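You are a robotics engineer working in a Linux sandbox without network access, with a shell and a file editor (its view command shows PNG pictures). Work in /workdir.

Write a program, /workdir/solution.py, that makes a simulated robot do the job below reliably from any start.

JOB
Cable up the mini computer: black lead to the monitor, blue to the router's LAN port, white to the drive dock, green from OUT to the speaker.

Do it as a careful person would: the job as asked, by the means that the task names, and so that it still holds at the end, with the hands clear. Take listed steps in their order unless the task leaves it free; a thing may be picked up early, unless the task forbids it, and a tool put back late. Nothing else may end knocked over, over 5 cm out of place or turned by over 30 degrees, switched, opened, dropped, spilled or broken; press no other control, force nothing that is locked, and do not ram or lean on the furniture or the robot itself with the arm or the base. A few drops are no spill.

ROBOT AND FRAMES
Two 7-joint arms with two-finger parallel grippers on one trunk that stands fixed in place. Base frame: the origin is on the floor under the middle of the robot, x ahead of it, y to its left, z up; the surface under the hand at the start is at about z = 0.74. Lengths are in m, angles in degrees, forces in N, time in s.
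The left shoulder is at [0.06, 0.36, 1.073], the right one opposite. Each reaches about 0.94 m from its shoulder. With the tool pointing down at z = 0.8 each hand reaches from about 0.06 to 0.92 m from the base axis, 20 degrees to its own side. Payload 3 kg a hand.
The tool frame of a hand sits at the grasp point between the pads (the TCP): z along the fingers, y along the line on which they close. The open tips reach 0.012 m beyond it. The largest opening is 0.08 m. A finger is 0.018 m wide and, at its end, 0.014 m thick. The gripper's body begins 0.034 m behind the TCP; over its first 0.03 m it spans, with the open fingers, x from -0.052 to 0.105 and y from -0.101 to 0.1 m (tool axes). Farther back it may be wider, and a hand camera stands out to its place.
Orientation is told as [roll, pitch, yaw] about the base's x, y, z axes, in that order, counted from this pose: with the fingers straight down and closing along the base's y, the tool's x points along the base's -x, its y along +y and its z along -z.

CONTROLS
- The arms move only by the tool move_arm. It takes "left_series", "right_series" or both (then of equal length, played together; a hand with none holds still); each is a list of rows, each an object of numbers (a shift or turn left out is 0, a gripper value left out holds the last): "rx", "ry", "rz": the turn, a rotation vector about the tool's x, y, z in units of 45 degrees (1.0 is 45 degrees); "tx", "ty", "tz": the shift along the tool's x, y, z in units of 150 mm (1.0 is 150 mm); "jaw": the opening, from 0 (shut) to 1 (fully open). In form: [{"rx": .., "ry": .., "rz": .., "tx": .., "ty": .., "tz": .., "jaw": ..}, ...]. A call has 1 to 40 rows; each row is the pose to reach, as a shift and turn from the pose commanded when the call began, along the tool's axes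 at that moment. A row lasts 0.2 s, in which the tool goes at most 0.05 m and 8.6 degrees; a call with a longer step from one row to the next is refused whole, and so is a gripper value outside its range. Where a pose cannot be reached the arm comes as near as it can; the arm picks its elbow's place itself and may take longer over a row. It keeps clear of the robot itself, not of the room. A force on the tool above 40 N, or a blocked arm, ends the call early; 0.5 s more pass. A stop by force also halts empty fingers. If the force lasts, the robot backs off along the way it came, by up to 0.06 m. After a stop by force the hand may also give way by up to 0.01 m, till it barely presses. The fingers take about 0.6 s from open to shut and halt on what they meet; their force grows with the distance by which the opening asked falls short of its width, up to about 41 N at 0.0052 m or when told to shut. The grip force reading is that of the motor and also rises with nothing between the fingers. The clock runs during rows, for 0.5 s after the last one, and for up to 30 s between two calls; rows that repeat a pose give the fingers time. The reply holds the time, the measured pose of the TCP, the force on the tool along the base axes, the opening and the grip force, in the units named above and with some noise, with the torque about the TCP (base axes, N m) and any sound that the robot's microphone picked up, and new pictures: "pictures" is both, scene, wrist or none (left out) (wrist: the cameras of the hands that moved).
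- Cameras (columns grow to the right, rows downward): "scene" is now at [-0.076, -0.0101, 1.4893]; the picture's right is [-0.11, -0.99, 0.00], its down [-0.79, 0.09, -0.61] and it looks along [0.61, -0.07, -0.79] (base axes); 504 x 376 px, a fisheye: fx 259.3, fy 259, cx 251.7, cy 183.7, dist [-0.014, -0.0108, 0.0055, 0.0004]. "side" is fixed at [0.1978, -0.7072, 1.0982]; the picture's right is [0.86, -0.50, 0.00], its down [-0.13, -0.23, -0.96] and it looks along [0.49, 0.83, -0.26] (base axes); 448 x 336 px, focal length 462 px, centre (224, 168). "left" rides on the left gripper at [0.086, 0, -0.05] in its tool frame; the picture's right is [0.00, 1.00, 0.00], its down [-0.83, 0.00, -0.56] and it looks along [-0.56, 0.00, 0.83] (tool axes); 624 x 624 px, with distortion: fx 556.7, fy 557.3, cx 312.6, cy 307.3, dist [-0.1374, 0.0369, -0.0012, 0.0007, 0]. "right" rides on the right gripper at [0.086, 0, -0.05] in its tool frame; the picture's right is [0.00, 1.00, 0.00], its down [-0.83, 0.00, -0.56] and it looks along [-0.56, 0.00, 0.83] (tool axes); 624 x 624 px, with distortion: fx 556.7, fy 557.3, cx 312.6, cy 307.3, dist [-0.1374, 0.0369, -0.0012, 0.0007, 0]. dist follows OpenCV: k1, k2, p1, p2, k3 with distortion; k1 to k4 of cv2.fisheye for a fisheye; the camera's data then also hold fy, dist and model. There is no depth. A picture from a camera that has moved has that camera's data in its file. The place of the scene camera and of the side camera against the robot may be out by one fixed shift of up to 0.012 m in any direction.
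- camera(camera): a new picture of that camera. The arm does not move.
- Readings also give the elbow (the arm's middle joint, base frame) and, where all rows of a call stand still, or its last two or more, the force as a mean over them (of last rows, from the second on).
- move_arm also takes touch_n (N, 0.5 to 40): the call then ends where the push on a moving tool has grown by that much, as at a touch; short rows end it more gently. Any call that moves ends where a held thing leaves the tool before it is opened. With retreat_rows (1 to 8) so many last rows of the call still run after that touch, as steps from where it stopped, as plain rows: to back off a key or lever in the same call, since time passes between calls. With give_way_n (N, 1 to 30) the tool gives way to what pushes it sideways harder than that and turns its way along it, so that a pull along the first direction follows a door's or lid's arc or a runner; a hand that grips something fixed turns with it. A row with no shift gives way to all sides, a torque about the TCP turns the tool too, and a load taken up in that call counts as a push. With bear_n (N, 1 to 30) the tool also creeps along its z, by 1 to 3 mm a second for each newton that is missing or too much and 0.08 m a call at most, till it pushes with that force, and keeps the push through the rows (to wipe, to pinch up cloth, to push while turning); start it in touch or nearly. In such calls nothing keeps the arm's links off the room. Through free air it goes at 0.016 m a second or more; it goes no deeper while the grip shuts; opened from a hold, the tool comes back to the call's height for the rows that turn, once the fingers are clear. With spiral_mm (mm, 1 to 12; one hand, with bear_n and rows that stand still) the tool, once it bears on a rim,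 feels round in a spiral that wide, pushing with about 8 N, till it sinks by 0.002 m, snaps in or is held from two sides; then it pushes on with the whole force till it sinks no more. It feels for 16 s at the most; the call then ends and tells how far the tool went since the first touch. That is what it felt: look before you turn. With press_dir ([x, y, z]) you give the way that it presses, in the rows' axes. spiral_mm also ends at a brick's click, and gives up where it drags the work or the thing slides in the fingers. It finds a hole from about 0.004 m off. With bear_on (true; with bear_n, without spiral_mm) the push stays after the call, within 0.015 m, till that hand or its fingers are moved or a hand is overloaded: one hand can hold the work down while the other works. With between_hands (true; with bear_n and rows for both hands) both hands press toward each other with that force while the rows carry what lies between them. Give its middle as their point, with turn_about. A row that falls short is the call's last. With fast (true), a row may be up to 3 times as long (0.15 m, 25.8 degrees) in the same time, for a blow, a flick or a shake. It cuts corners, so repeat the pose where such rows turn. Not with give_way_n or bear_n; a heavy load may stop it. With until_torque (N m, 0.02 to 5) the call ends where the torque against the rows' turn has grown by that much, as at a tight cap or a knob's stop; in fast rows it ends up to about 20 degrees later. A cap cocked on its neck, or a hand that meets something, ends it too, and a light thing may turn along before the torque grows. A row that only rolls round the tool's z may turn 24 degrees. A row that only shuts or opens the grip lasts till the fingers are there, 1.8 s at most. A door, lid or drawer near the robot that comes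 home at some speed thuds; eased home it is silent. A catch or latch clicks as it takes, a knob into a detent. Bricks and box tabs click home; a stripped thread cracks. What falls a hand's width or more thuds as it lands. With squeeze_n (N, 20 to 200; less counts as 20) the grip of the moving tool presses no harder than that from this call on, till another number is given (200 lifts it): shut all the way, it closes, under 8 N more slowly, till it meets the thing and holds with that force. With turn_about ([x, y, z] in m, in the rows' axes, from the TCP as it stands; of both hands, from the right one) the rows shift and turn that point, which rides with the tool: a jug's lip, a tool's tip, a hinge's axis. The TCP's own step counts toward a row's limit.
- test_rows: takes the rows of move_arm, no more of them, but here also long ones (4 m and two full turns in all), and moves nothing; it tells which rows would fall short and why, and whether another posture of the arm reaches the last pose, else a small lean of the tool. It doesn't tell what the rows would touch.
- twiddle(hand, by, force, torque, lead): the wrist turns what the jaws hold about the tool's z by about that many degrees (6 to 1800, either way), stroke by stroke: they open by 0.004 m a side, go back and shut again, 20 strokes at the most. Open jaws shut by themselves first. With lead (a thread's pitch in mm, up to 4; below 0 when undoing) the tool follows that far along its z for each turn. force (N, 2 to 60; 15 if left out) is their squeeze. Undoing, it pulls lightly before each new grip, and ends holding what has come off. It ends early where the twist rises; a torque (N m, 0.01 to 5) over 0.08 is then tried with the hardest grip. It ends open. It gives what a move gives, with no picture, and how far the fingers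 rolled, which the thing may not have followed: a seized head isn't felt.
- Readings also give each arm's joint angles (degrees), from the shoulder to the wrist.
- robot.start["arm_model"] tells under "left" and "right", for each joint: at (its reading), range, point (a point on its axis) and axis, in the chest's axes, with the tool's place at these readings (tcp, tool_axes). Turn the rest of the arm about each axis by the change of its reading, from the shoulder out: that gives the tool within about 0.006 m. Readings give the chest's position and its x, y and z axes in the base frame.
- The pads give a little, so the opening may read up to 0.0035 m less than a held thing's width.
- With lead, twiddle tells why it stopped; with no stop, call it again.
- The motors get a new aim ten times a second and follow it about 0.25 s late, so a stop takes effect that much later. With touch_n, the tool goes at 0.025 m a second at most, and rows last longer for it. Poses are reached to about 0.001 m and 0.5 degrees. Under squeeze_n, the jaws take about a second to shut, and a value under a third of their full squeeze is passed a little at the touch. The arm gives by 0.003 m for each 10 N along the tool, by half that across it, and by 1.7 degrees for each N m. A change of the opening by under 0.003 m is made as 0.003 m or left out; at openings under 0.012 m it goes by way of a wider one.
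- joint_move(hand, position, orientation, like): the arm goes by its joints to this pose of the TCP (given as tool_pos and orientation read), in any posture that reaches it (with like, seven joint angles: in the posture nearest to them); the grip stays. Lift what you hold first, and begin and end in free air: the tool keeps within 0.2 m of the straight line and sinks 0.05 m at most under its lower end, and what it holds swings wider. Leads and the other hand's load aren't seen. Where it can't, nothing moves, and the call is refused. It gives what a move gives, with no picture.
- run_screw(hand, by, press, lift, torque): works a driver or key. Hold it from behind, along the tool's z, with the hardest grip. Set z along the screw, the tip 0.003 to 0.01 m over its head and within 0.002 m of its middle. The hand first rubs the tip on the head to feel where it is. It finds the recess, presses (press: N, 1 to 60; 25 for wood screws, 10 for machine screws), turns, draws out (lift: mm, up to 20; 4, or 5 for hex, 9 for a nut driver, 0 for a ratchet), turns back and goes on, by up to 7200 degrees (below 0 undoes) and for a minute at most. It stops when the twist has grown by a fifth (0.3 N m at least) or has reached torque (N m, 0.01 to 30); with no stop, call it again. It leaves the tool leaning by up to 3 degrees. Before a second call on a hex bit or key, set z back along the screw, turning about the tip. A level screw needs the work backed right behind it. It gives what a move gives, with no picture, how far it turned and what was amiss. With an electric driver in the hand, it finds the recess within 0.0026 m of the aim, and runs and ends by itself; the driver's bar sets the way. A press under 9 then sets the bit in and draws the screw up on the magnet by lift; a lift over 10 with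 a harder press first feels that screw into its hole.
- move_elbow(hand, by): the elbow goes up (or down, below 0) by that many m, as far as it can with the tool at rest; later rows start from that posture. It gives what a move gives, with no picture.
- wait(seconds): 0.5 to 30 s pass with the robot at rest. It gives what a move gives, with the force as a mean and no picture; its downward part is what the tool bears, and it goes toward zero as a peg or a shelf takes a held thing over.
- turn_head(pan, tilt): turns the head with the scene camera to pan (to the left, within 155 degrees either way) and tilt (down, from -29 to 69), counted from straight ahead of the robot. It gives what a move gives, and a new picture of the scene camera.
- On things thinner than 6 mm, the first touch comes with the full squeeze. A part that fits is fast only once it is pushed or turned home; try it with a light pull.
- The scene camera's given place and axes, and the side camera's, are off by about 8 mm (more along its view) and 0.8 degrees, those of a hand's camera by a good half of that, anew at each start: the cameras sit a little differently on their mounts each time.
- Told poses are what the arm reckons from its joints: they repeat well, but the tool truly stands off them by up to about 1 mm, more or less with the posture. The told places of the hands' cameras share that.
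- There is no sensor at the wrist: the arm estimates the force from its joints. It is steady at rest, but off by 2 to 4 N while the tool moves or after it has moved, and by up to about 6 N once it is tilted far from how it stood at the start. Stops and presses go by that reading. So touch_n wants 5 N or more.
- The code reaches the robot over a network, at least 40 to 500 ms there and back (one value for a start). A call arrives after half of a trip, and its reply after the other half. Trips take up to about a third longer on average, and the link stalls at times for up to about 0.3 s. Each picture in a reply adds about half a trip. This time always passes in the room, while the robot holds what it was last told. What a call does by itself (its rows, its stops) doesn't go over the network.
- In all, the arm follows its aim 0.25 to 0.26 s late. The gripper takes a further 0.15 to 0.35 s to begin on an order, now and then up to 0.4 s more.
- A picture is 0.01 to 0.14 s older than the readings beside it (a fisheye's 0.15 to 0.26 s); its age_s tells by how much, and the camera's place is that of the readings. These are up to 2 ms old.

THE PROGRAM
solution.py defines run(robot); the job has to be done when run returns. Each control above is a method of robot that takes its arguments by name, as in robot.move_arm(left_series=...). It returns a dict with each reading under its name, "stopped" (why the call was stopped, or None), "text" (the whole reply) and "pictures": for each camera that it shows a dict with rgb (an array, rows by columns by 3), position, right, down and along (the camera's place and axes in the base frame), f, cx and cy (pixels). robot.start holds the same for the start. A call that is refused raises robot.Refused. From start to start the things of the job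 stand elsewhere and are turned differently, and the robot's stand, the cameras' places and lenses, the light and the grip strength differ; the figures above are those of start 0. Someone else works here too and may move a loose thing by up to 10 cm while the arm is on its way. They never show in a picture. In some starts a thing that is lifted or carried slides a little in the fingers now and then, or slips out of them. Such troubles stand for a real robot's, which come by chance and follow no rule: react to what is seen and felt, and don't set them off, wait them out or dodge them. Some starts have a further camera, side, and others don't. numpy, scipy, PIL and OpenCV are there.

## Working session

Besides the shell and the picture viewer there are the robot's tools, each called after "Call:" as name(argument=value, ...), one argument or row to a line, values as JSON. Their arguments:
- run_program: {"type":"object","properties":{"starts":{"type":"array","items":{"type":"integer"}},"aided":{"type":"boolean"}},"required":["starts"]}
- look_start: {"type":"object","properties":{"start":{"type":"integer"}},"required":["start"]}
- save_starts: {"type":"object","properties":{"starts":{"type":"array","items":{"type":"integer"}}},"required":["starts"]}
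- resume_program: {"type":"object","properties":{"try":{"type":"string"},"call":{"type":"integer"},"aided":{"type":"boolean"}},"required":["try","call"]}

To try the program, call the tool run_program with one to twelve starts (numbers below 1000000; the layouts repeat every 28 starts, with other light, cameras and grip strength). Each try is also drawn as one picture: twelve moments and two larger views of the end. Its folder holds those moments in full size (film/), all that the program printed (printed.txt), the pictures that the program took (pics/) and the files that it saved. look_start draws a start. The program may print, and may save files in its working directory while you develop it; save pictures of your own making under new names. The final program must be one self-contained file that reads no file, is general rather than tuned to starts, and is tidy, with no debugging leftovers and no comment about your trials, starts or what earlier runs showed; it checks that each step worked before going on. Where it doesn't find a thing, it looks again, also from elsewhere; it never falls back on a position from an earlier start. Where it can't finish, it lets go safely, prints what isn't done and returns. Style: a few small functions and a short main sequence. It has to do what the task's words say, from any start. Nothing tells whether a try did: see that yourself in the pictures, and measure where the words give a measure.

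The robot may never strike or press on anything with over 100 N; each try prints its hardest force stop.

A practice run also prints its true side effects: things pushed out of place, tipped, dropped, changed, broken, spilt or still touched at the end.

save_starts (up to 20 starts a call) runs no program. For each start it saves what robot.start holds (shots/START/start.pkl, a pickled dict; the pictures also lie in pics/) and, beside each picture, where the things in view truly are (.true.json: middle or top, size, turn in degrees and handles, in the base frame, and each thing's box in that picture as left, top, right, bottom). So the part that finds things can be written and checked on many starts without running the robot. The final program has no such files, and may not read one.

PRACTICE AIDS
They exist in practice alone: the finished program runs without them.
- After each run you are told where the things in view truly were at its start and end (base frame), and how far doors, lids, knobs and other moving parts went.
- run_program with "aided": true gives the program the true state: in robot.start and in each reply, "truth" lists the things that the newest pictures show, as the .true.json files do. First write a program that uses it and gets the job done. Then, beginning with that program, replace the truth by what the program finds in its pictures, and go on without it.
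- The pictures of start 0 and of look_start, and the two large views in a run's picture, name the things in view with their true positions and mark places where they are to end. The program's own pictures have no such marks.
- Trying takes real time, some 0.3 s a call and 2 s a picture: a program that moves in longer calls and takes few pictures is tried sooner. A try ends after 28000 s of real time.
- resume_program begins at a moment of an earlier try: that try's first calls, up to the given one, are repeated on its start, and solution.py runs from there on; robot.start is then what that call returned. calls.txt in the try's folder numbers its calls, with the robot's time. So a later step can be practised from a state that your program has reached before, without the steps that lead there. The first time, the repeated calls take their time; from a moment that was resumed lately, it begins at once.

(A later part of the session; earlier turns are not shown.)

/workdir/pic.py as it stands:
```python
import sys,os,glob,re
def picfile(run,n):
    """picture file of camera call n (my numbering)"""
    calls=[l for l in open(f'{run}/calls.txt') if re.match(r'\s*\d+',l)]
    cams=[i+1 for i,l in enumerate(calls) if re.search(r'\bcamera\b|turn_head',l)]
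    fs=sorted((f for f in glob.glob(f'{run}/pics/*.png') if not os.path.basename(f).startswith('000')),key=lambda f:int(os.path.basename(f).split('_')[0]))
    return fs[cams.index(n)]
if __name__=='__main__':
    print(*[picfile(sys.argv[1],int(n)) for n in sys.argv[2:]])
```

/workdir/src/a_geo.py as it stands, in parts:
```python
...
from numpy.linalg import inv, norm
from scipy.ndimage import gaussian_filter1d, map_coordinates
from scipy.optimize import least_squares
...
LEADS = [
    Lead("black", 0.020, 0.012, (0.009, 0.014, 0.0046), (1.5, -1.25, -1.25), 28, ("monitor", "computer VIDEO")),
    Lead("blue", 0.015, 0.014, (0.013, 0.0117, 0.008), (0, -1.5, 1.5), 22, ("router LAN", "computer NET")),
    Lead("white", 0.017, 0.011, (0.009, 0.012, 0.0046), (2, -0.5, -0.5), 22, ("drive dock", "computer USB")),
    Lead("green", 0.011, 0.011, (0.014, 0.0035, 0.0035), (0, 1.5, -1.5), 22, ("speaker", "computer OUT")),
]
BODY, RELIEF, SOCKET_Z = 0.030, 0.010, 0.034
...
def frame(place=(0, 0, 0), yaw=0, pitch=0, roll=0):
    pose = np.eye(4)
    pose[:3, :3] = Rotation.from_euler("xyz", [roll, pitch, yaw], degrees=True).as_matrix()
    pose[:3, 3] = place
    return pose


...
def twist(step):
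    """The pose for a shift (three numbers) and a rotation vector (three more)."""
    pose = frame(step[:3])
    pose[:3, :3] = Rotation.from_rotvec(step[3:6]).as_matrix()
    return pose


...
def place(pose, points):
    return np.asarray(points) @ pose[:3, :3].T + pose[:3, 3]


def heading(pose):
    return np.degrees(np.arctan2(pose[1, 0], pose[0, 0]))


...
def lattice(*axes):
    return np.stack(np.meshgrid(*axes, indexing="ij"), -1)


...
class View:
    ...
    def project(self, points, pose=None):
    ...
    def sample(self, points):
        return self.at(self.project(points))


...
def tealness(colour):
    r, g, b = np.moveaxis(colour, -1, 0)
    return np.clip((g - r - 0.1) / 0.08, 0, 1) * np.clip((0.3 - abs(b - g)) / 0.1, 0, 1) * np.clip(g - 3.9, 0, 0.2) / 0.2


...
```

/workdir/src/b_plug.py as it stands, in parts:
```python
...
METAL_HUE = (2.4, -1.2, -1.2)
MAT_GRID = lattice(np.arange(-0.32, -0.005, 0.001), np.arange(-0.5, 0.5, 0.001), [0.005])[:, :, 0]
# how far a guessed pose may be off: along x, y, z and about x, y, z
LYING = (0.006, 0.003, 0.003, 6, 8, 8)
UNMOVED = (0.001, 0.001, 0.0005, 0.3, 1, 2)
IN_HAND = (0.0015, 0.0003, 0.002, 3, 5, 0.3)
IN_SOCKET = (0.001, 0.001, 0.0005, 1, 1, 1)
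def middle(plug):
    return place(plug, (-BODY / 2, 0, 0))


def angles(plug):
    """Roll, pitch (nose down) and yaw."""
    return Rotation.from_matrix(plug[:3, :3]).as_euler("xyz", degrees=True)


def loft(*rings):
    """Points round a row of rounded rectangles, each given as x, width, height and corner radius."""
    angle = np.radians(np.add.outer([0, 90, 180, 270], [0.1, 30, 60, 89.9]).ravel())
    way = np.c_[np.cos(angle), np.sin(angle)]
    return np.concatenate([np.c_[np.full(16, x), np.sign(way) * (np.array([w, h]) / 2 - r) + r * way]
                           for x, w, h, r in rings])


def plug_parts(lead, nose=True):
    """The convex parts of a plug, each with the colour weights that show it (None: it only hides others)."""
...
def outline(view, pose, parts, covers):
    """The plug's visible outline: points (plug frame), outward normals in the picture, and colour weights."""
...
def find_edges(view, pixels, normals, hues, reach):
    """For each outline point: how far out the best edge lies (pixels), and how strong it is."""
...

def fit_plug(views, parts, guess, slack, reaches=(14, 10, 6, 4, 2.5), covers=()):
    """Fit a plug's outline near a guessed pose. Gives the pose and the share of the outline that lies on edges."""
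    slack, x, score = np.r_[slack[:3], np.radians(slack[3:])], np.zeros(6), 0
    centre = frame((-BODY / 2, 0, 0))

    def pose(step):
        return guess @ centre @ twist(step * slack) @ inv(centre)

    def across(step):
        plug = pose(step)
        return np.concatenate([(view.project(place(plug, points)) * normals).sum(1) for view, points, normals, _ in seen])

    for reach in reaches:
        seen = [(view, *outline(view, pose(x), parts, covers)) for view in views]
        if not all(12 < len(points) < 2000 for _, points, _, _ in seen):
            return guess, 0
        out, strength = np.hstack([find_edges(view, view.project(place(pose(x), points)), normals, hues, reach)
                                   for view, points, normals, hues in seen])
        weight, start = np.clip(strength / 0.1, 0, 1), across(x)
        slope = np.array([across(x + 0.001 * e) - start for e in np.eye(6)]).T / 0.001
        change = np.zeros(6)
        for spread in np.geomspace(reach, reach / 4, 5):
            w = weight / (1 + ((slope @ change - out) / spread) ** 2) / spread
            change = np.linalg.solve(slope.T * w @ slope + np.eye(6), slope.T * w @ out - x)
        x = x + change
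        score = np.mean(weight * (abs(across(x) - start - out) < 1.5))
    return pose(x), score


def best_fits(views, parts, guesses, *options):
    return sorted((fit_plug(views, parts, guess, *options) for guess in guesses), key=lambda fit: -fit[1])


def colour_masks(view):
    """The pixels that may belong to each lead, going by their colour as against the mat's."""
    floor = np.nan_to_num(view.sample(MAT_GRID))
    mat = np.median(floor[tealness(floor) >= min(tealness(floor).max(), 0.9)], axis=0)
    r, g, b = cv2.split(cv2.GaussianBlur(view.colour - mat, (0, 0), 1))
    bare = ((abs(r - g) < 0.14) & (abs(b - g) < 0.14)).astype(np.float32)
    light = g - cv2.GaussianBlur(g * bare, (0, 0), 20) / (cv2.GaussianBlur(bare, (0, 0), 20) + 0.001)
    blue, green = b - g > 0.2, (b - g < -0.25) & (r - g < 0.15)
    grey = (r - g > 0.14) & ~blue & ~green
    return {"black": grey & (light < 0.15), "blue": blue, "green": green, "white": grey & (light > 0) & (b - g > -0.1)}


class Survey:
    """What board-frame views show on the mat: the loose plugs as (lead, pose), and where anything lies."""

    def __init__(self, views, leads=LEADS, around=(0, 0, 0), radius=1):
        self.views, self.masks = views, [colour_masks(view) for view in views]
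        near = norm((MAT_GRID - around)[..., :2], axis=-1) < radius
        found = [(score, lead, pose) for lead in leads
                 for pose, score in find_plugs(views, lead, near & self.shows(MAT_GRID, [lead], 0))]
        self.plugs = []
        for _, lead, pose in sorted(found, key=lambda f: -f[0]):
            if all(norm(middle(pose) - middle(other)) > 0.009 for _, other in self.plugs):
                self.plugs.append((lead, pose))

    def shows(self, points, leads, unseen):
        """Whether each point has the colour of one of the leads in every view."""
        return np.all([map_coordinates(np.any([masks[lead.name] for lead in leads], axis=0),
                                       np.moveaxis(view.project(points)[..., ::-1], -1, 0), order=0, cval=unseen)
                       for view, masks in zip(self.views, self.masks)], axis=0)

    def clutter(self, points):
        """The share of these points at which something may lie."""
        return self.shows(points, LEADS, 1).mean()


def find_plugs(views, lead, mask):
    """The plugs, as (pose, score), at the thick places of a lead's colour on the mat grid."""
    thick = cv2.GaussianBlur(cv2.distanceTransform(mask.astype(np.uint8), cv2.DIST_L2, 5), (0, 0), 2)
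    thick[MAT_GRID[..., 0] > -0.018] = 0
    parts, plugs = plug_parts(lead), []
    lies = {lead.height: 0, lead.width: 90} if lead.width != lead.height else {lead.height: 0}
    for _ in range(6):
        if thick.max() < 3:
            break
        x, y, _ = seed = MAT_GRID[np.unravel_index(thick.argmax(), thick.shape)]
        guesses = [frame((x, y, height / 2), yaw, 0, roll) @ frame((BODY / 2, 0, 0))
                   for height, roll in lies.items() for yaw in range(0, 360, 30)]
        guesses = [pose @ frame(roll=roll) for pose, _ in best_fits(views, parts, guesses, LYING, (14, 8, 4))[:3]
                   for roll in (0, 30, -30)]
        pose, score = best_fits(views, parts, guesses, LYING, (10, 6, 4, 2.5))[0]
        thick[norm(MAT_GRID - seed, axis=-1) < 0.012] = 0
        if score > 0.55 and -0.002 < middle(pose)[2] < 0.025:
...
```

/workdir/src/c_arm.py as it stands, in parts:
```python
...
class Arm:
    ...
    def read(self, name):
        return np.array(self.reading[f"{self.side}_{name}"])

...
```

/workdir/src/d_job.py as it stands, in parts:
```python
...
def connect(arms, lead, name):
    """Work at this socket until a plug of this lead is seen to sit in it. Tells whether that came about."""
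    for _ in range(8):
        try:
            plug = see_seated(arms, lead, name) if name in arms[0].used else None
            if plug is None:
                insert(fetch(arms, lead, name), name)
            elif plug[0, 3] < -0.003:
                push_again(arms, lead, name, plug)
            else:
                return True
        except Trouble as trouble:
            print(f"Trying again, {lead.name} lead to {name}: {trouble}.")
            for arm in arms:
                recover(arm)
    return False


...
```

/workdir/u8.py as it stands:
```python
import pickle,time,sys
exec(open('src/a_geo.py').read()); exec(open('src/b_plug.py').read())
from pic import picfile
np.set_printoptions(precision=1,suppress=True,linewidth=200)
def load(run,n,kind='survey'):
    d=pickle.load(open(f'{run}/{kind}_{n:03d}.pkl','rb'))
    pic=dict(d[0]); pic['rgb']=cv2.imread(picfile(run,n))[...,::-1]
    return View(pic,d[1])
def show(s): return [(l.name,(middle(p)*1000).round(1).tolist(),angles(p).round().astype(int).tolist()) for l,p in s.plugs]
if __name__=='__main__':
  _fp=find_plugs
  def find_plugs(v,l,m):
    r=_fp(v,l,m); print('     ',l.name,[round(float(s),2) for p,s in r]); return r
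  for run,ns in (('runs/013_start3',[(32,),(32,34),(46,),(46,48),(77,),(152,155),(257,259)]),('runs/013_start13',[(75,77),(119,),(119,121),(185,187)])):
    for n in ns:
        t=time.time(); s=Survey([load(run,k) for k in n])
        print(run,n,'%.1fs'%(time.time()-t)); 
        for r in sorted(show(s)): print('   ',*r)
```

```bash
cd /workdir && python3 - <<'E'
p='src/b_plug.py'; s=open(p).read()
s=s.replace('''LYING = (0.006, 0.003, 0.003, 6, 8, 8)
UNMOVED = (0.001, 0.001, 0.0005, 0.3, 1, 2)
''','''LEVEL = (0.01, 0.01, 0.0003, 0.1, 0.1, 20)
ASKEW = (0.005, 0.003, 0.003, 8, 8, 8)
''')
i=s.index('def fit_plug'); j=s.index('def best_fits')
s=s[:i]+'''def fit_plug(views, parts, guess, slack, reaches=(14, 10, 6, 4, 2.5), covers=()):
    """Fit a plug's outline near a guessed pose. Gives the pose and the share of the outline that lies on edges."""
    slack = np.r_[slack[:3], np.radians(slack[3:])]
    x = np.zeros(4 + 2 * len(views))          # the change of pose, then a small shift for each further view
    centre = frame((-BODY / 2, 0, 0))

    def pose(step):
        return guess @ centre @ twist(step[:6] * slack) @ inv(centre)

    def pixels(step):
        plug, shifts = pose(step), np.r_[0, 0, step[6:] / 2].reshape(-1, 2)
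        return [view.project(place(plug, line[0])) + shift for view, line, shift in zip(views, lines, shifts)]

    def across(step):
        return np.concatenate([(at * line[1]).sum(1) for at, line in zip(pixels(step), lines)])

    for reach in reaches:
        lines = [outline(view, pose(x), parts, covers) for view in views]
        if not all(12 < len(line[0]) < 2000 for line in lines):
            return guess, 0
        out, strength = np.hstack([find_edges(view, at, *line[1:], reach) for view, at, line in zip(views, pixels(x), lines)])
        weight, start, unit = np.clip(strength / 0.1, 0, 1), across(x), np.eye(len(x))
        slope = np.array([across(x + 0.001 * e) - start for e in unit]).T / 0.001
        change = np.zeros(len(x))
        for spread in np.geomspace(reach, reach / 4, 5):
            w = weight / (1 + ((slope @ change - out) / spread) ** 2) / spread
            change = np.linalg.solve(slope.T * w @ slope + unit, slope.T * w @ out - x)
        x = x + change
    return pose(x), np.mean(weight * (abs(across(x) - start - out) < 1.5))


'''+s[j:]
i=s.index('class Survey')
s=s[:i]+'''class Survey:
    """What board-frame views show on the mat: the loose plugs as (lead, pose), and where anything lies."""

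    def __init__(self, views, leads, around=(0, 0, 0), radius=1):
        self.views, self.masks = views, [colour_masks(view) for view in views]
        near = norm((MAT_GRID - around)[..., :2], axis=-1) < radius
        found = [(score, lead, pose) for lead in leads
                 for pose, score in find_plugs(views, lead, near & self.shows(MAT_GRID, [lead], 0))]
        self.plugs = []
        for _, lead, pose in sorted(found, key=lambda f: -f[0]):
            if all(norm(middle(pose) - middle(other)) > 0.009 for _, other in self.plugs):
                self.plugs.append((lead, pose))

    def shows(self, points, leads, unseen):
        """Whether each point has the colour of one of the leads in every view."""
        return np.all([map_coordinates(np.any([masks[lead.name] for lead in leads], axis=0),
                                       np.moveaxis(view.project(points)[..., ::-1], -1, 0), order=0, cval=unseen)
                       for view, masks in zip(self.views, self.masks)], axis=0)

    def clutter(self, points):
        """The share of these points at which something may lie."""
        return self.shows(points, LEADS, 1).mean()


def find_plugs(views, lead, mask):
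    """The plugs, as (pose, score), at the thick places of a lead's colour on the mat grid."""
    thick = cv2.GaussianBlur(cv2.distanceTransform(mask.astype(np.uint8), cv2.DIST_L2, 5), (0, 0), 2)
    thick[MAT_GRID[..., 0] > -0.018] = 0
    plugs = []
    for _ in range(6):
        if thick.max() < 2.8:
            break
        seed = MAT_GRID[np.unravel_index(thick.argmax(), thick.shape)]
        pose, score = find_lie(views, lead, seed)
        thick[norm(MAT_GRID - seed, axis=-1) < 0.012] = 0
        if score > 0.55 and -0.002 < middle(pose)[2] < 0.025:
            plugs.append((pose, score))
            local = place(inv(frame(middle(pose), heading(pose))), MAT_GRID)
            thick[(abs(local[..., 0]) < 0.028) & (abs(local[..., 1]) < lead.width / 2)] = 0
    return plugs


def find_lie(views, lead, seed):
    """How a plug lies near this place: flat, unless on its side or askew fits clearly better."""
    fits, period = [], 90 if lead.width == lead.height else 180
    for roll, height in ((0, lead.height), (90, lead.width))[:period // 90]:
        parts = [(place(frame(roll=roll), cloud), hue) for cloud, hue in plug_parts(lead)]
        guesses = [frame((*seed[:2], height / 2), yaw) @ frame((BODY / 2, 0, 0)) for yaw in range(0, 360, 30)]
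        guesses = [pose for pose, _ in best_fits(views[-1:], parts, guesses, LEVEL, (18, 10, 5))[:3]]
        pose, score = best_fits(views, parts, guesses, LEVEL, (10, 6, 4, 2.5))[0]
        fits.append((pose @ frame(roll=roll), score - roll / 1500))
        if len(views) > 1:
            guesses = [pose @ frame(roll=turn) for turn in (0, 25, -25)]
            pose, score = best_fits(views, parts, guesses, ASKEW)[0]
            fits.append((pose @ frame(roll=roll), score - 0.08))
    pose, score = max(fits, key=lambda fit: fit[1])
    return pose @ frame(roll=-period * round(angles(pose)[0] / period)), score
'''
open(p,'w').write(s)
E
sed -i 's/s=Survey(\[load(run,k) for k in n\])/s=Survey([load(run,k) for k in n[::-1]],LEADS)/' u8.py; python3 u8.py
```

```text
      black [1.0, 0.93, 1.0, 0.93, 1.0]
      blue [0.83, 0.81, 0.81, 0.83, 0.83]
      white [0.98, 0.98, 0.69]
      green [1.0, 1.0, 1.0, 1.0]
runs/013_start3 (32,) 5.6s
    black [-100.3, 84.2, 5.9] [0, 0, -88]
    black [-58.2, 84.2, 5.9] [0, 0, -88]
    blue [-176.4, 85.8, 6.9] [0, 0, -89]
    blue [-134.2, 85.9, 6.9] [0, 0, -89]
    green [-100.3, -86.7, 5.4] [0, 0, 90]
    green [-58.3, -86.8, 5.4] [0, 0, 90]
    white [-176.4, -86.7, 5.4] [0, 0, 89]
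    white [-134.3, -86.7, 5.4] [0, 0, 90]
      black [0.96, 0.8]
      blue [0.76]
      white [0.6, 0.62]
      green [0.92, 0.77]
runs/013_start3 (32, 34) 5.0s
    black [-100.7, 84.6, 5.2] [-12, -1, -90]
    black [-58.2, 84.6, 5.3] [0, 0, -90]
    blue [-134.2, 85.6, 6.9] [0, 0, -90]
    green [-100.5, -86.7, 5.4] [0, 0, 89]
    green [-58.2, -86.7, 5.4] [0, 0, 90]
    white [-176.6, -86.4, 5.5] [0, 0, 90]
    white [-134.3, -86.5, 5.4] [0, 0, 90]
      black [0.78, 0.71, 0.78]
      blue [0.76, 0.82, 0.76, 0.76, 0.82, 0.76]
      white [0.98, 0.98, 0.98]
      green [1.0, 1.0, 1.0, 1.0, 1.0]
runs/013_start3 (46,) 6.6s
    black [-108.0, 16.7, 5.8] [0, 0, -65]
    black [-103.9, 77.1, 5.9] [0, 0, -61]
    blue [-176.5, 86.0, 6.9] [0, 0, -89]
    blue [-133.3, 85.0, 7.0] [0, 0, -83]
    green [-100.4, -86.5, 5.4] [0, 0, 90]
    green [-58.4, -86.5, 5.4] [0, 0, 90]
    white [-176.4, -86.6, 5.4] [0, 0, 90]
    white [-134.4, -86.4, 5.4] [0, 0, 90]
      black [0.85, 0.91]
      blue [0.69, 0.71]
      white [0.9, 0.79]
      green [0.96]
runs/013_start3 (46, 48) 5.1s
    black [-107.8, 15.0, 5.0] [1, 13, -61]
    black [-101.7, 76.8, 1.9] [7, -6, -65]
    blue [-176.1, 85.7, 5.2] [4, -4, -90]
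    blue [-133.2, 85.4, 5.6] [-5, -6, -87]
    green [-57.8, -86.2, 5.1] [0, 0, 90]
    white [-176.0, -86.6, 5.0] [-1, -4, 90]
    white [-134.0, -87.2, 5.5] [0, 0, 90]
      black [0.61, 0.61]
      blue [0.85, 0.81, 0.85, 0.85, 0.85]
      white [0.98, 0.98, 0.98, 0.98]
      green [0.98, 0.98, 0.98, 0.98]
runs/013_start3 (77,) 3.4s
    black [-117.2, 71.1, 9.9] [-90, 0, -74]
    blue [-176.5, 85.9, 6.9] [0, 0, -89]
    blue [-133.4, 85.3, 7.0] [0, 0, -84]
    green [-100.5, -86.4, 5.4] [0, 0, 90]
    green [-58.6, -86.5, 5.4] [0, 0, 90]
    white [-176.5, -86.4, 5.4] [0, 0, 90]
    white [-134.5, -86.3, 5.4] [0, 0, 90]
      black [0.67]
      blue [0.78, 0.78]
      white [0.63, 0.63]
      green [0.87, 0.95]
runs/013_start3 (152, 155) 3.8s
    black [-115.9, 70.9, 9.2] [-88, 0, -74]
    blue [-175.8, 86.0, 6.8] [0, 0, -91]
    blue [-133.1, 85.9, 7.0] [-8, -2, -86]
    green [-99.8, -86.0, 5.3] [0, 0, 90]
    green [-57.9, -86.1, 5.4] [0, 0, 90]
    white [-176.2, -84.8, 5.2] [0, 0, 89]
    white [-133.9, -85.4, 5.4] [0, 0, 89]
      black [0.68]
      blue [0.77, 0.79]
      white [0.75, 0.9]
      green [0.79, 0.9]
runs/013_start3 (257, 259) 4.0s
    black [-116.2, 70.5, 8.5] [89, 0, -74]
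    blue [-176.0, 85.7, 6.7] [0, 0, -90]
    blue [-133.2, 85.0, 6.1] [-8, -2, -86]
    green [-99.7, -86.9, 5.3] [0, 0, 90]
    green [-57.9, -87.1, 5.4] [0, 0, 90]
    white [-175.9, -86.4, 5.1] [0, 0, 89]
    white [-134.0, -87.2, 5.8] [0, 0, 89]
      black [0.9]
      blue [0.88, 0.78]
      white [0.77, 0.91, 0.77]
      green [0.94]
runs/013_start13 (75, 77) 4.8s
    black [-109.5, 24.1, 5.0] [2, 12, -54]
    blue [-176.8, 86.6, 6.5] [0, 0, -90]
    blue [-134.6, 81.7, 6.8] [0, 0, -89]
    green [-58.2, -85.7, 5.2] [0, 0, 90]
    white [-176.7, -85.6, 5.4] [0, 0, 90]
    white [-134.6, -85.6, 5.7] [0, -4, 90]
      black [0.63]
      blue [0.84, 0.75, 0.75, 0.84]
      white []
      green [0.98, 1.0, 0.98, 1.0, 0.98, 0.98]
runs/013_start13 (119,) 4.3s
    black [-106.6, 61.6, 5.8] [0, 0, -35]
    blue [-176.8, 85.9, 7.5] [90, 0, -88]
    blue [-134.6, 82.3, 7.0] [0, 0, -89]
    green [-100.6, -85.8, 5.4] [0, 0, 90]
    green [-58.6, -85.9, 5.4] [0, 0, 90]
      black [0.85]
      blue [0.81, 0.7]
      white [0.8]
      green [0.96]
runs/013_start13 (119, 121) 3.6s
    black [-104.8, 59.6, 5.6] [1, 16, -31]
    blue [-176.7, 87.0, 6.9] [0, 0, -89]
    blue [-133.8, 81.6, 3.9] [-1, 4, -88]
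    green [-100.6, -85.6, 5.2] [0, 0, 90]
    white [-134.8, -86.5, 5.7] [0, 0, 89]
      black [0.86]
      blue [0.74, 0.81]
      white [0.66]
      green [0.76, 0.94]
runs/013_start13 (185, 187) 3.9s
    black [-109.1, 62.8, 5.6] [1, 16, -26]
    blue [-176.4, 86.4, 3.8] [-2, -3, -89]
    blue [-132.8, 81.8, 1.6] [-42, -2, -91]
    green [-100.8, -85.7, 5.2] [0, 0, 90]
    green [-58.8, -85.4, 5.2] [0, 0, 90]
    white [-134.9, -86.6, 5.6] [0, 0, 89]
```

```bash
cd /workdir && cat > u9.py <<'E'
from u8 import *
def overlay(view,parts,pose,S=4,half=60):
    c=view.project(place(pose,[-0.013,0,0])).astype(int)
    pts,n,h=outline(view,pose,parts,[])
    M=np.array([[S,0,-S*(c[0]-half)],[0,S,-S*(c[1]-half)]],float)
    im=cv2.warpAffine(np.ascontiguousarray(view.picture['rgb'][...,::-1]),M,(2*half*S,2*half*S),flags=cv2.INTER_CUBIC)
    px=view.project(place(pose,pts)); out,st=find_edges(view,px,n,h,2.5)
    for p,o,s,nn in zip(px,out,st,n):
        cv2.circle(im,tuple(np.round((p-c+half)*S).astype(int)),1,(0,0,255) if s>0.1 and abs(o)<1.5 else (0,255,255),-1)
    return im
if __name__=='__main__':
    ims=[]
    for run,n,name in (('runs/013_start13',287,'blue'),('runs/013_start3',34,'blue'),('runs/013_start13',285,'blue'),('runs/013_start13',34,'black'),('runs/013_start13',344,'white'),('runs/013_start13',402,'green')):
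        v=load(run,n); s=Survey([v],[l for l in LEADS if l.name==name])
        l,p=min(s.plugs,key=lambda lp:norm(v.project(middle(lp[1]))-312))
        ims.append(overlay(v,plug_parts(l),p,3,80))
    cv2.imwrite('v/a.png',np.vstack([np.hstack(ims[:3]),np.hstack(ims[3:])]))
E
python3 u9.py
```

```text
Traceback (most recent call last):
  File "/workdir/u9.py", line 15, in <module>
    l,p=min(s.plugs,key=lambda lp:norm(v.project(middle(lp[1]))-312))
        ~~~^^^^^^^^^^^^^^^^^^^^^^^^^^^^^^^^^^^^^^^^^^^^^^^^^^^^^^^^^^
ValueError: min() iterable argument is empty
```

View /workdir/v/a.png

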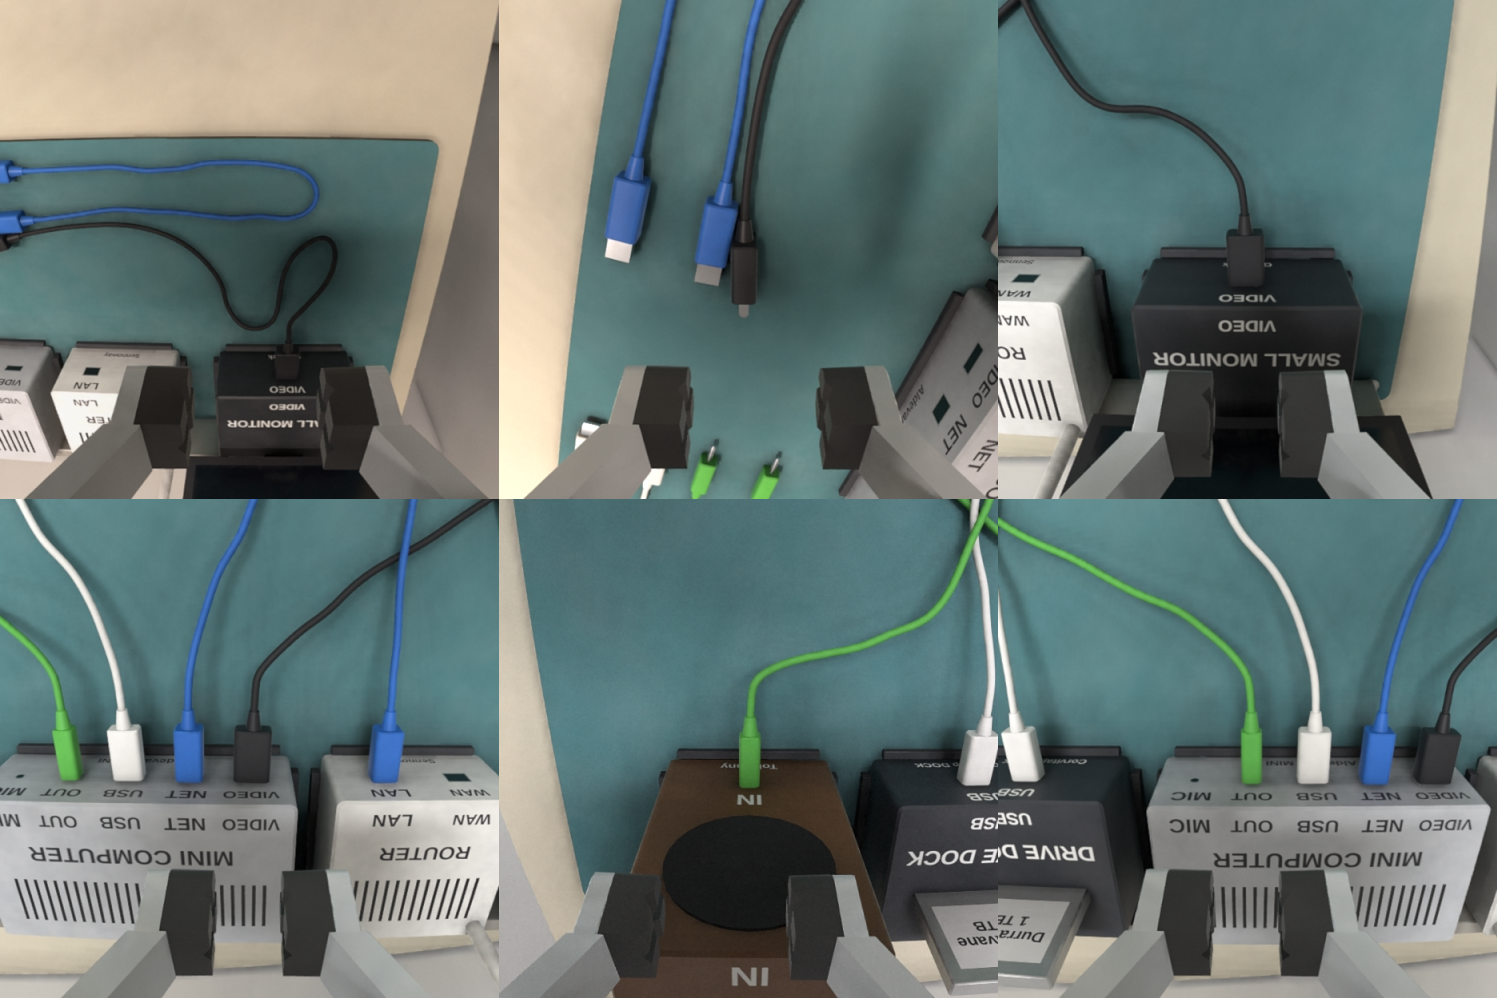

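```bash
cd /workdir && cat > u10.py <<'E'
from u8 import *
np.set_printoptions(precision=2)
ims=[]
for run,n in (('runs/013_start13',119),('runs/013_start13',344),('runs/013_start13',32),('runs/013_start3',32),('runs/013_start3',34),('runs/013_start3',82)):
    v=load(run,n)
    floor=np.nan_to_num(v.sample(MAT_GRID)); mat=np.median(floor[tealness(floor)>=0.9],axis=0)
    def c(p):
        g=np.array(p)+lattice(np.linspace(-.003,.003,5),np.linspace(-.003,.003,5),[0])[:,:,0]
        x=np.nanmean(v.sample(g).reshape(-1,3),0)-mat; return np.array([x[0]-x[1],x[2]-x[1],x[1]])
    print(run,n,'mat',mat,'white',c((-.1345,-.085,.011)),c((-.1765,-.085,.011)),'table',c((-.23,0,0)),c((-.23,-.1,0)),'black',c((-.1,.085,.012)))
    m=colour_masks(v); im=v.picture['rgb'][...,::-1].copy()//2
    for k,col in (('black',(0,0,255)),('blue',(255,0,0)),('green',(0,255,0)),('white',(255,255,255))): im[m[k]]=col
    ims.append(cv2.resize(im,(480,480),interpolation=cv2.INTER_AREA))
cv2.imwrite('v/a.png',np.vstack([np.hstack(ims[:3]),np.hstack(ims[3:])]))
E
python3 u10.py
```

```text
runs/013_start13 119 mat [4.52 4.85 4.87] white [ 0.34 -0.04  0.72] [ 0.34 -0.03  0.73] table [ 0.37 -0.12  0.63] [ 0.37 -0.13  0.66] black [-0.   -0.02 -0.3 ]
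runs/013_start13 344 mat [4.4  4.73 4.76] white [ 0.35 -0.05  0.62] [ 0.34 -0.04  0.7 ] table [ 0.37 -0.12  0.66] [ 0.37 -0.12  0.66] black [-0.01  0.    0.13]
runs/013_start13 32 mat [4.52 4.86 4.88] white [ 0.34 -0.04  0.72] [ 0.34 -0.03  0.72] table [ 0.37 -0.12  0.62] [ 0.37 -0.13  0.65] black [ 0.34 -0.03 -0.84]
runs/013_start3 32 mat [4.58 4.85 4.83] white [ 0.29 -0.02  0.72] [ 0.28 -0.02  0.73] table [ 0.36 -0.12  0.63] [ 0.35 -0.12  0.65] black [ 0.33 -0.01 -0.93]
runs/013_start3 34 mat [4.6  4.87 4.85] white [ 0.32 -0.03  0.17] [ 0.3  -0.04  0.13] table [nan nan nan] [ 0.27 -0.1   0.72] black [ 0.33 -0.   -0.62]
runs/013_start3 82 mat [4.48 4.75 4.77] white [ 0.34 -0.04  0.54] [ 0.34 -0.04  0.67] table [ 0.38 -0.12  0.5 ] [ 0.37 -0.13  0.51] black [ 0.   -0.    0.08]/workdir/u10.py:9: RuntimeWarning: Mean of empty slice
  x=np.nanmean(v.sample(g).reshape(-1,3),0)-mat; return np.array([x[0]-x[1],x[2]-x[1],x[1]])
```

View /workdir/v/a.png

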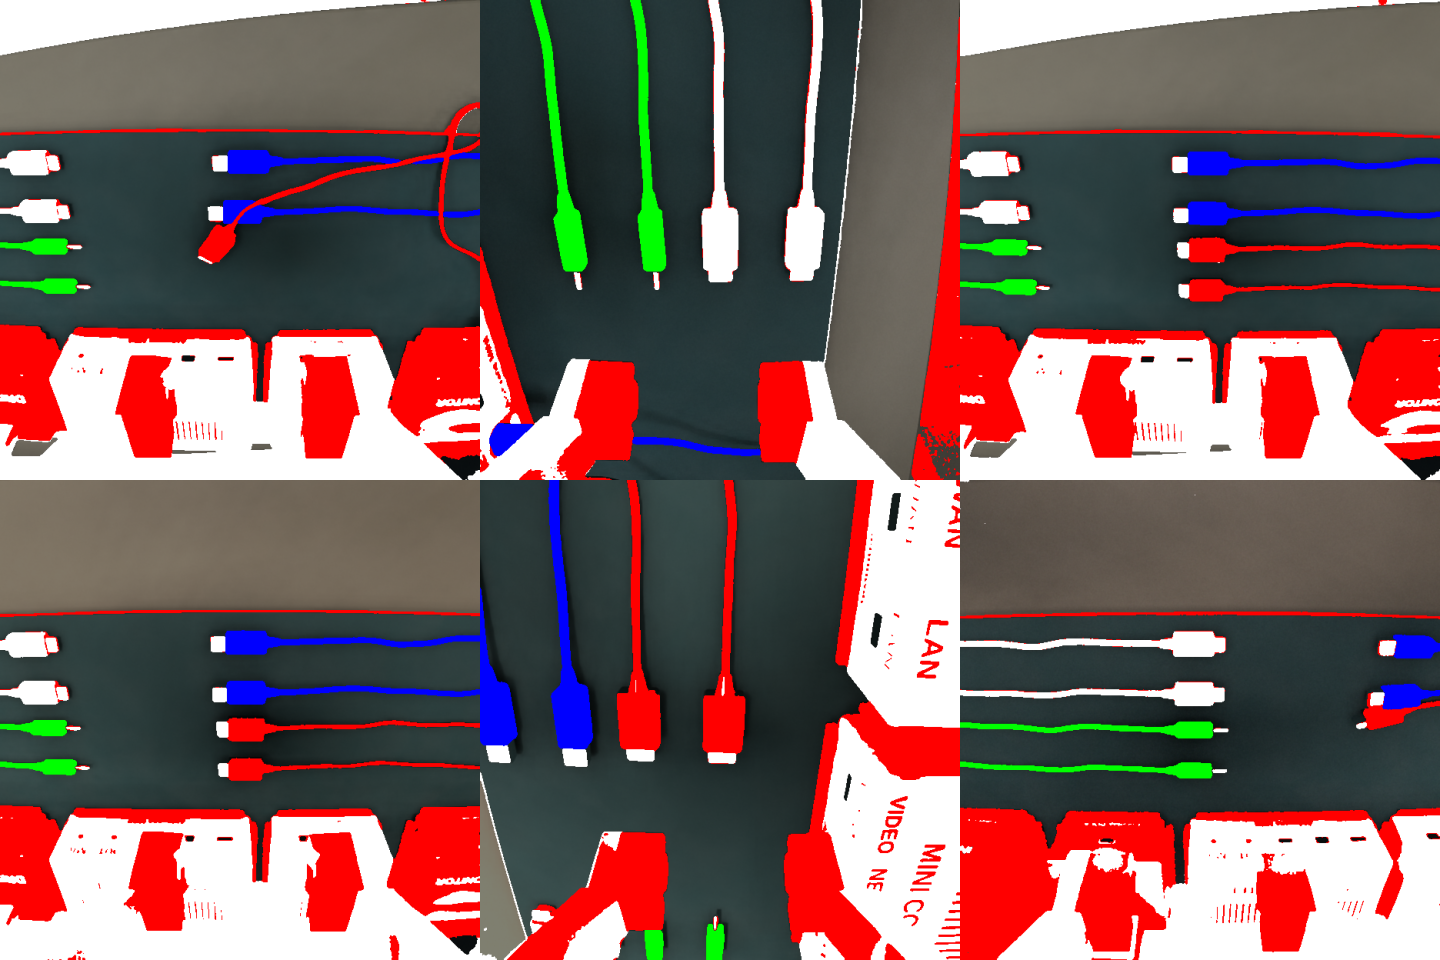

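```bash
cd /workdir && python3 - <<'E'
p='src/b_plug.py'; s=open(p).read()
s=s.replace('''    thick = cv2.GaussianBlur(cv2.distanceTransform(mask.astype(np.uint8), cv2.DIST_L2, 5), (0, 0), 2)
    thick[MAT_GRID[..., 0] > -0.018] = 0
''','''    thick = cv2.GaussianBlur(cv2.distanceTransform(mask.astype(np.uint8), cv2.DIST_L2, 5), (0, 0), 2)
    thick[maximum_filter(thick, 31) > 17] = 0                  # far too thick: the floor or a device
    thick[MAT_GRID[..., 0] > -0.018] = 0
''').replace('np.arange(-0.32, -0.005, 0.001)','np.arange(-0.29, 0.03, 0.001)').replace('(b - g > -0.1)}','(b - g > -0.085)}')
s=s.replace('for _ in range(6):\n        if thick','for _ in range(8):\n        if thick')
s=s.replace('''            thick[(abs(local[..., 0]) < 0.028) & (abs(local[..., 1]) < lead.width / 2)] = 0''','''            thick[(abs(local[..., 0]) < 0.03) & (abs(local[..., 1]) < lead.width / 2 + 0.003)] = 0''')
open(p,'w').write(s)
p='src/a_geo.py'; s=open(p).read()
s=s.replace('gaussian_filter1d, map_coordinates','gaussian_filter1d, map_coordinates, maximum_filter')
open(p,'w').write(s)
E
python3 u9.py
```

```text
(no output)
```

View /workdir/v/a.png

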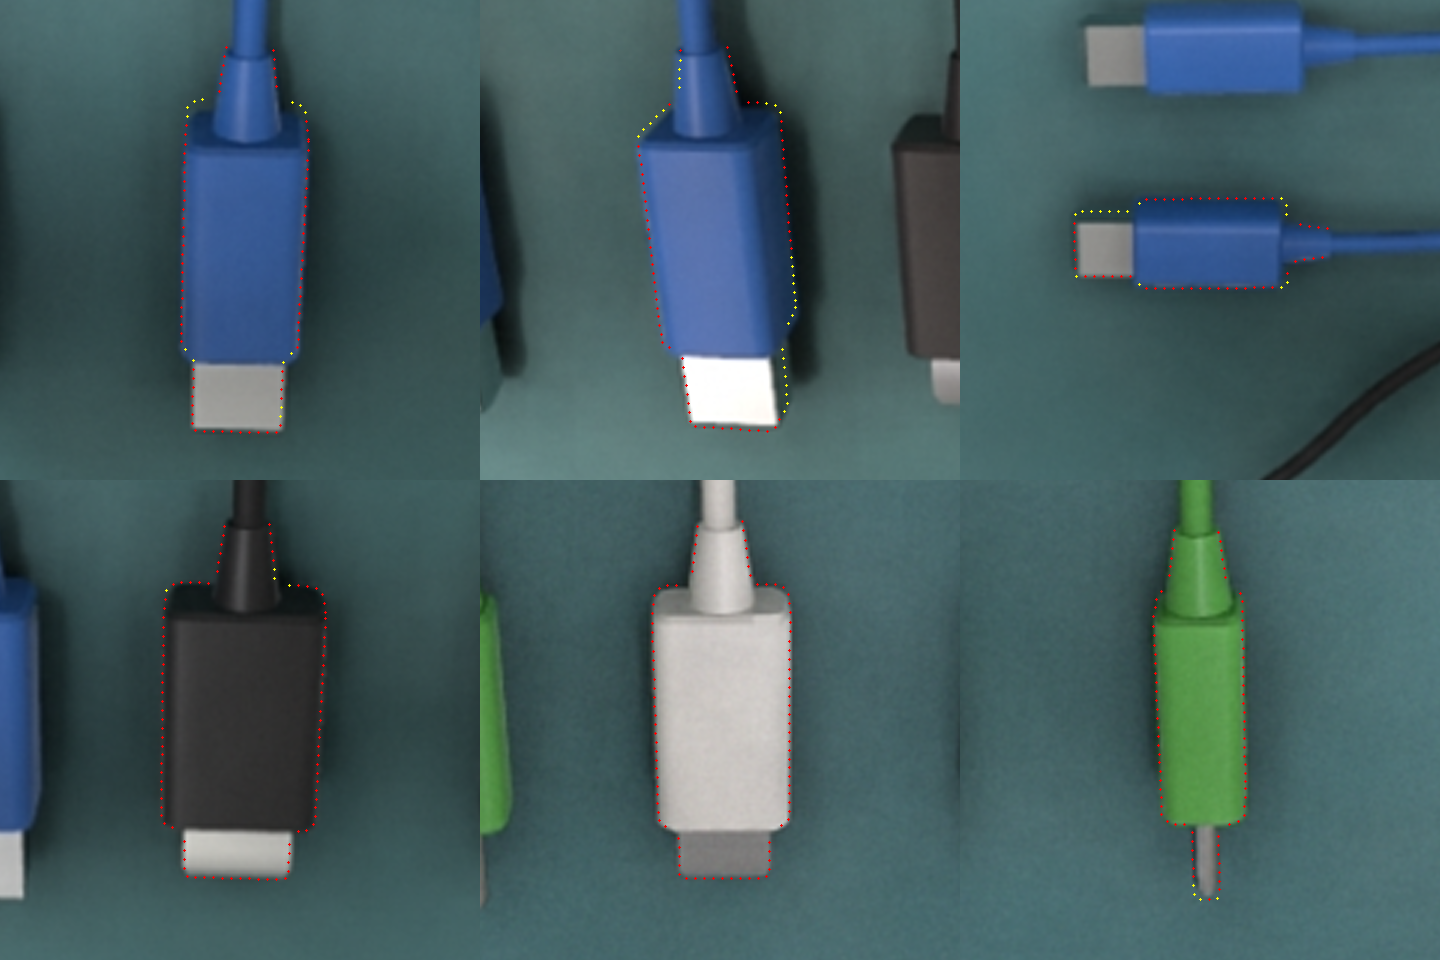

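```bash
cd /workdir && cat > u11.py <<'E'
from u8 import *
cases=[]
for run,ns in (('runs/013_start13',(32,34,285,287,342,344,400,402)),('runs/013_start3',(32,34,82,87,92,259))):
    for n in ns:
        try: v=load(run,n)
        except Exception as e: print(n,e); continue
        for l,p in Survey([v],LEADS).plugs:
            if abs(abs(heading(p))-90)<3 and abs(angles(p)[0])<5 and (abs(v.project(middle(p))-312)<250).all(): cases.append((v,l,p))
pickle.dump([(v.picture,v.pose,l.name,p) for v,l,p in cases],open('v/cases.pkl','wb'))
def parts(lead,length,w,h,z,r,dw=0,dh=0):
    P=plug_parts(lead._replace(width=lead.width+dw,height=lead.height+dh),nose=False)
    P.append((loft((0,w,h,min(r,h/2)),(length,w,h,min(r,h/2)))+(0,0,z),METAL_HUE)); return P
def res(v,P,p):
    pose,sc=fit_plug([v],P,p,LEVEL,(4,2.5,2.5))
    pts,n,h=outline(v,pose,P,[]); o,s=find_edges(v,v.project(place(pose,pts)),n,h,2.5)
    return np.mean(np.clip(s/0.1,0,1)*np.exp(-o**2/2/0.6**2))
for lead in LEADS:
    cs=[c for c in cases if c[1].name==lead.name]; L,w,h=lead.nose
    def ev(*a): return np.mean([res(v,parts(lead,*a),p) for v,l,p in cs])
    print(lead.name,len(cs))
    x=[L,w,h,0,0.001,0,0]
    for name,start in (('full',[L,w,h,0,0.001,0,0]),('plate',[L,w,0.0004,h/2,0.001,0,0])):
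        x=list(start); best=ev(*x); b0=best
        for it in range(2):
            for k,d in ((0,.0005),(1,.0003),(3,.0005),(5,.0003),(6,.0003)):
                for sg in (1,-1):
                    while True:
                        y=list(x); y[k]+=sg*d; e=ev(*y)
                        if e>best+0.002: best,x=e,y
                        else: break
        print('  ',name,'%.3f -> %.3f'%(b0,best),np.round(np.array(x)*1000,1).tolist())
E
python3 u11.py
```

```text
black 8
   full 0.598 -> 0.761 [8.5, 14.3, 4.6, 0.5, 1.0, -0.6, -0.6]
   plate 0.583 -> 0.785 [8.5, 14.9, 0.4, 2.3, 1.0, -0.6, -0.6]
blue 12
   full 0.588 -> 0.742 [11.5, 12.9, 8.0, 0.0, 1.0, 0.3, -0.6]
   plate 0.631 -> 0.822 [11.5, 12.6, 0.4, 4.0, 1.0, 0.3, -0.3]
white 8
   full 0.798 -> 0.849 [8.0, 12.0, 4.6, 1.0, 1.0, 0.0, 0.0]
   plate 0.806 -> 0.825 [8.5, 12.0, 0.4, 2.3, 1.0, 0.0, 0.0]
green 19
   full 0.715 -> 0.875 [13.0, 2.6, 3.5, 0.5, 1.0, -0.3, -0.3]
   plate 0.747 -> 0.865 [14.0, 3.5, 0.4, 0.2, 1.0, -0.3, -0.3]
```

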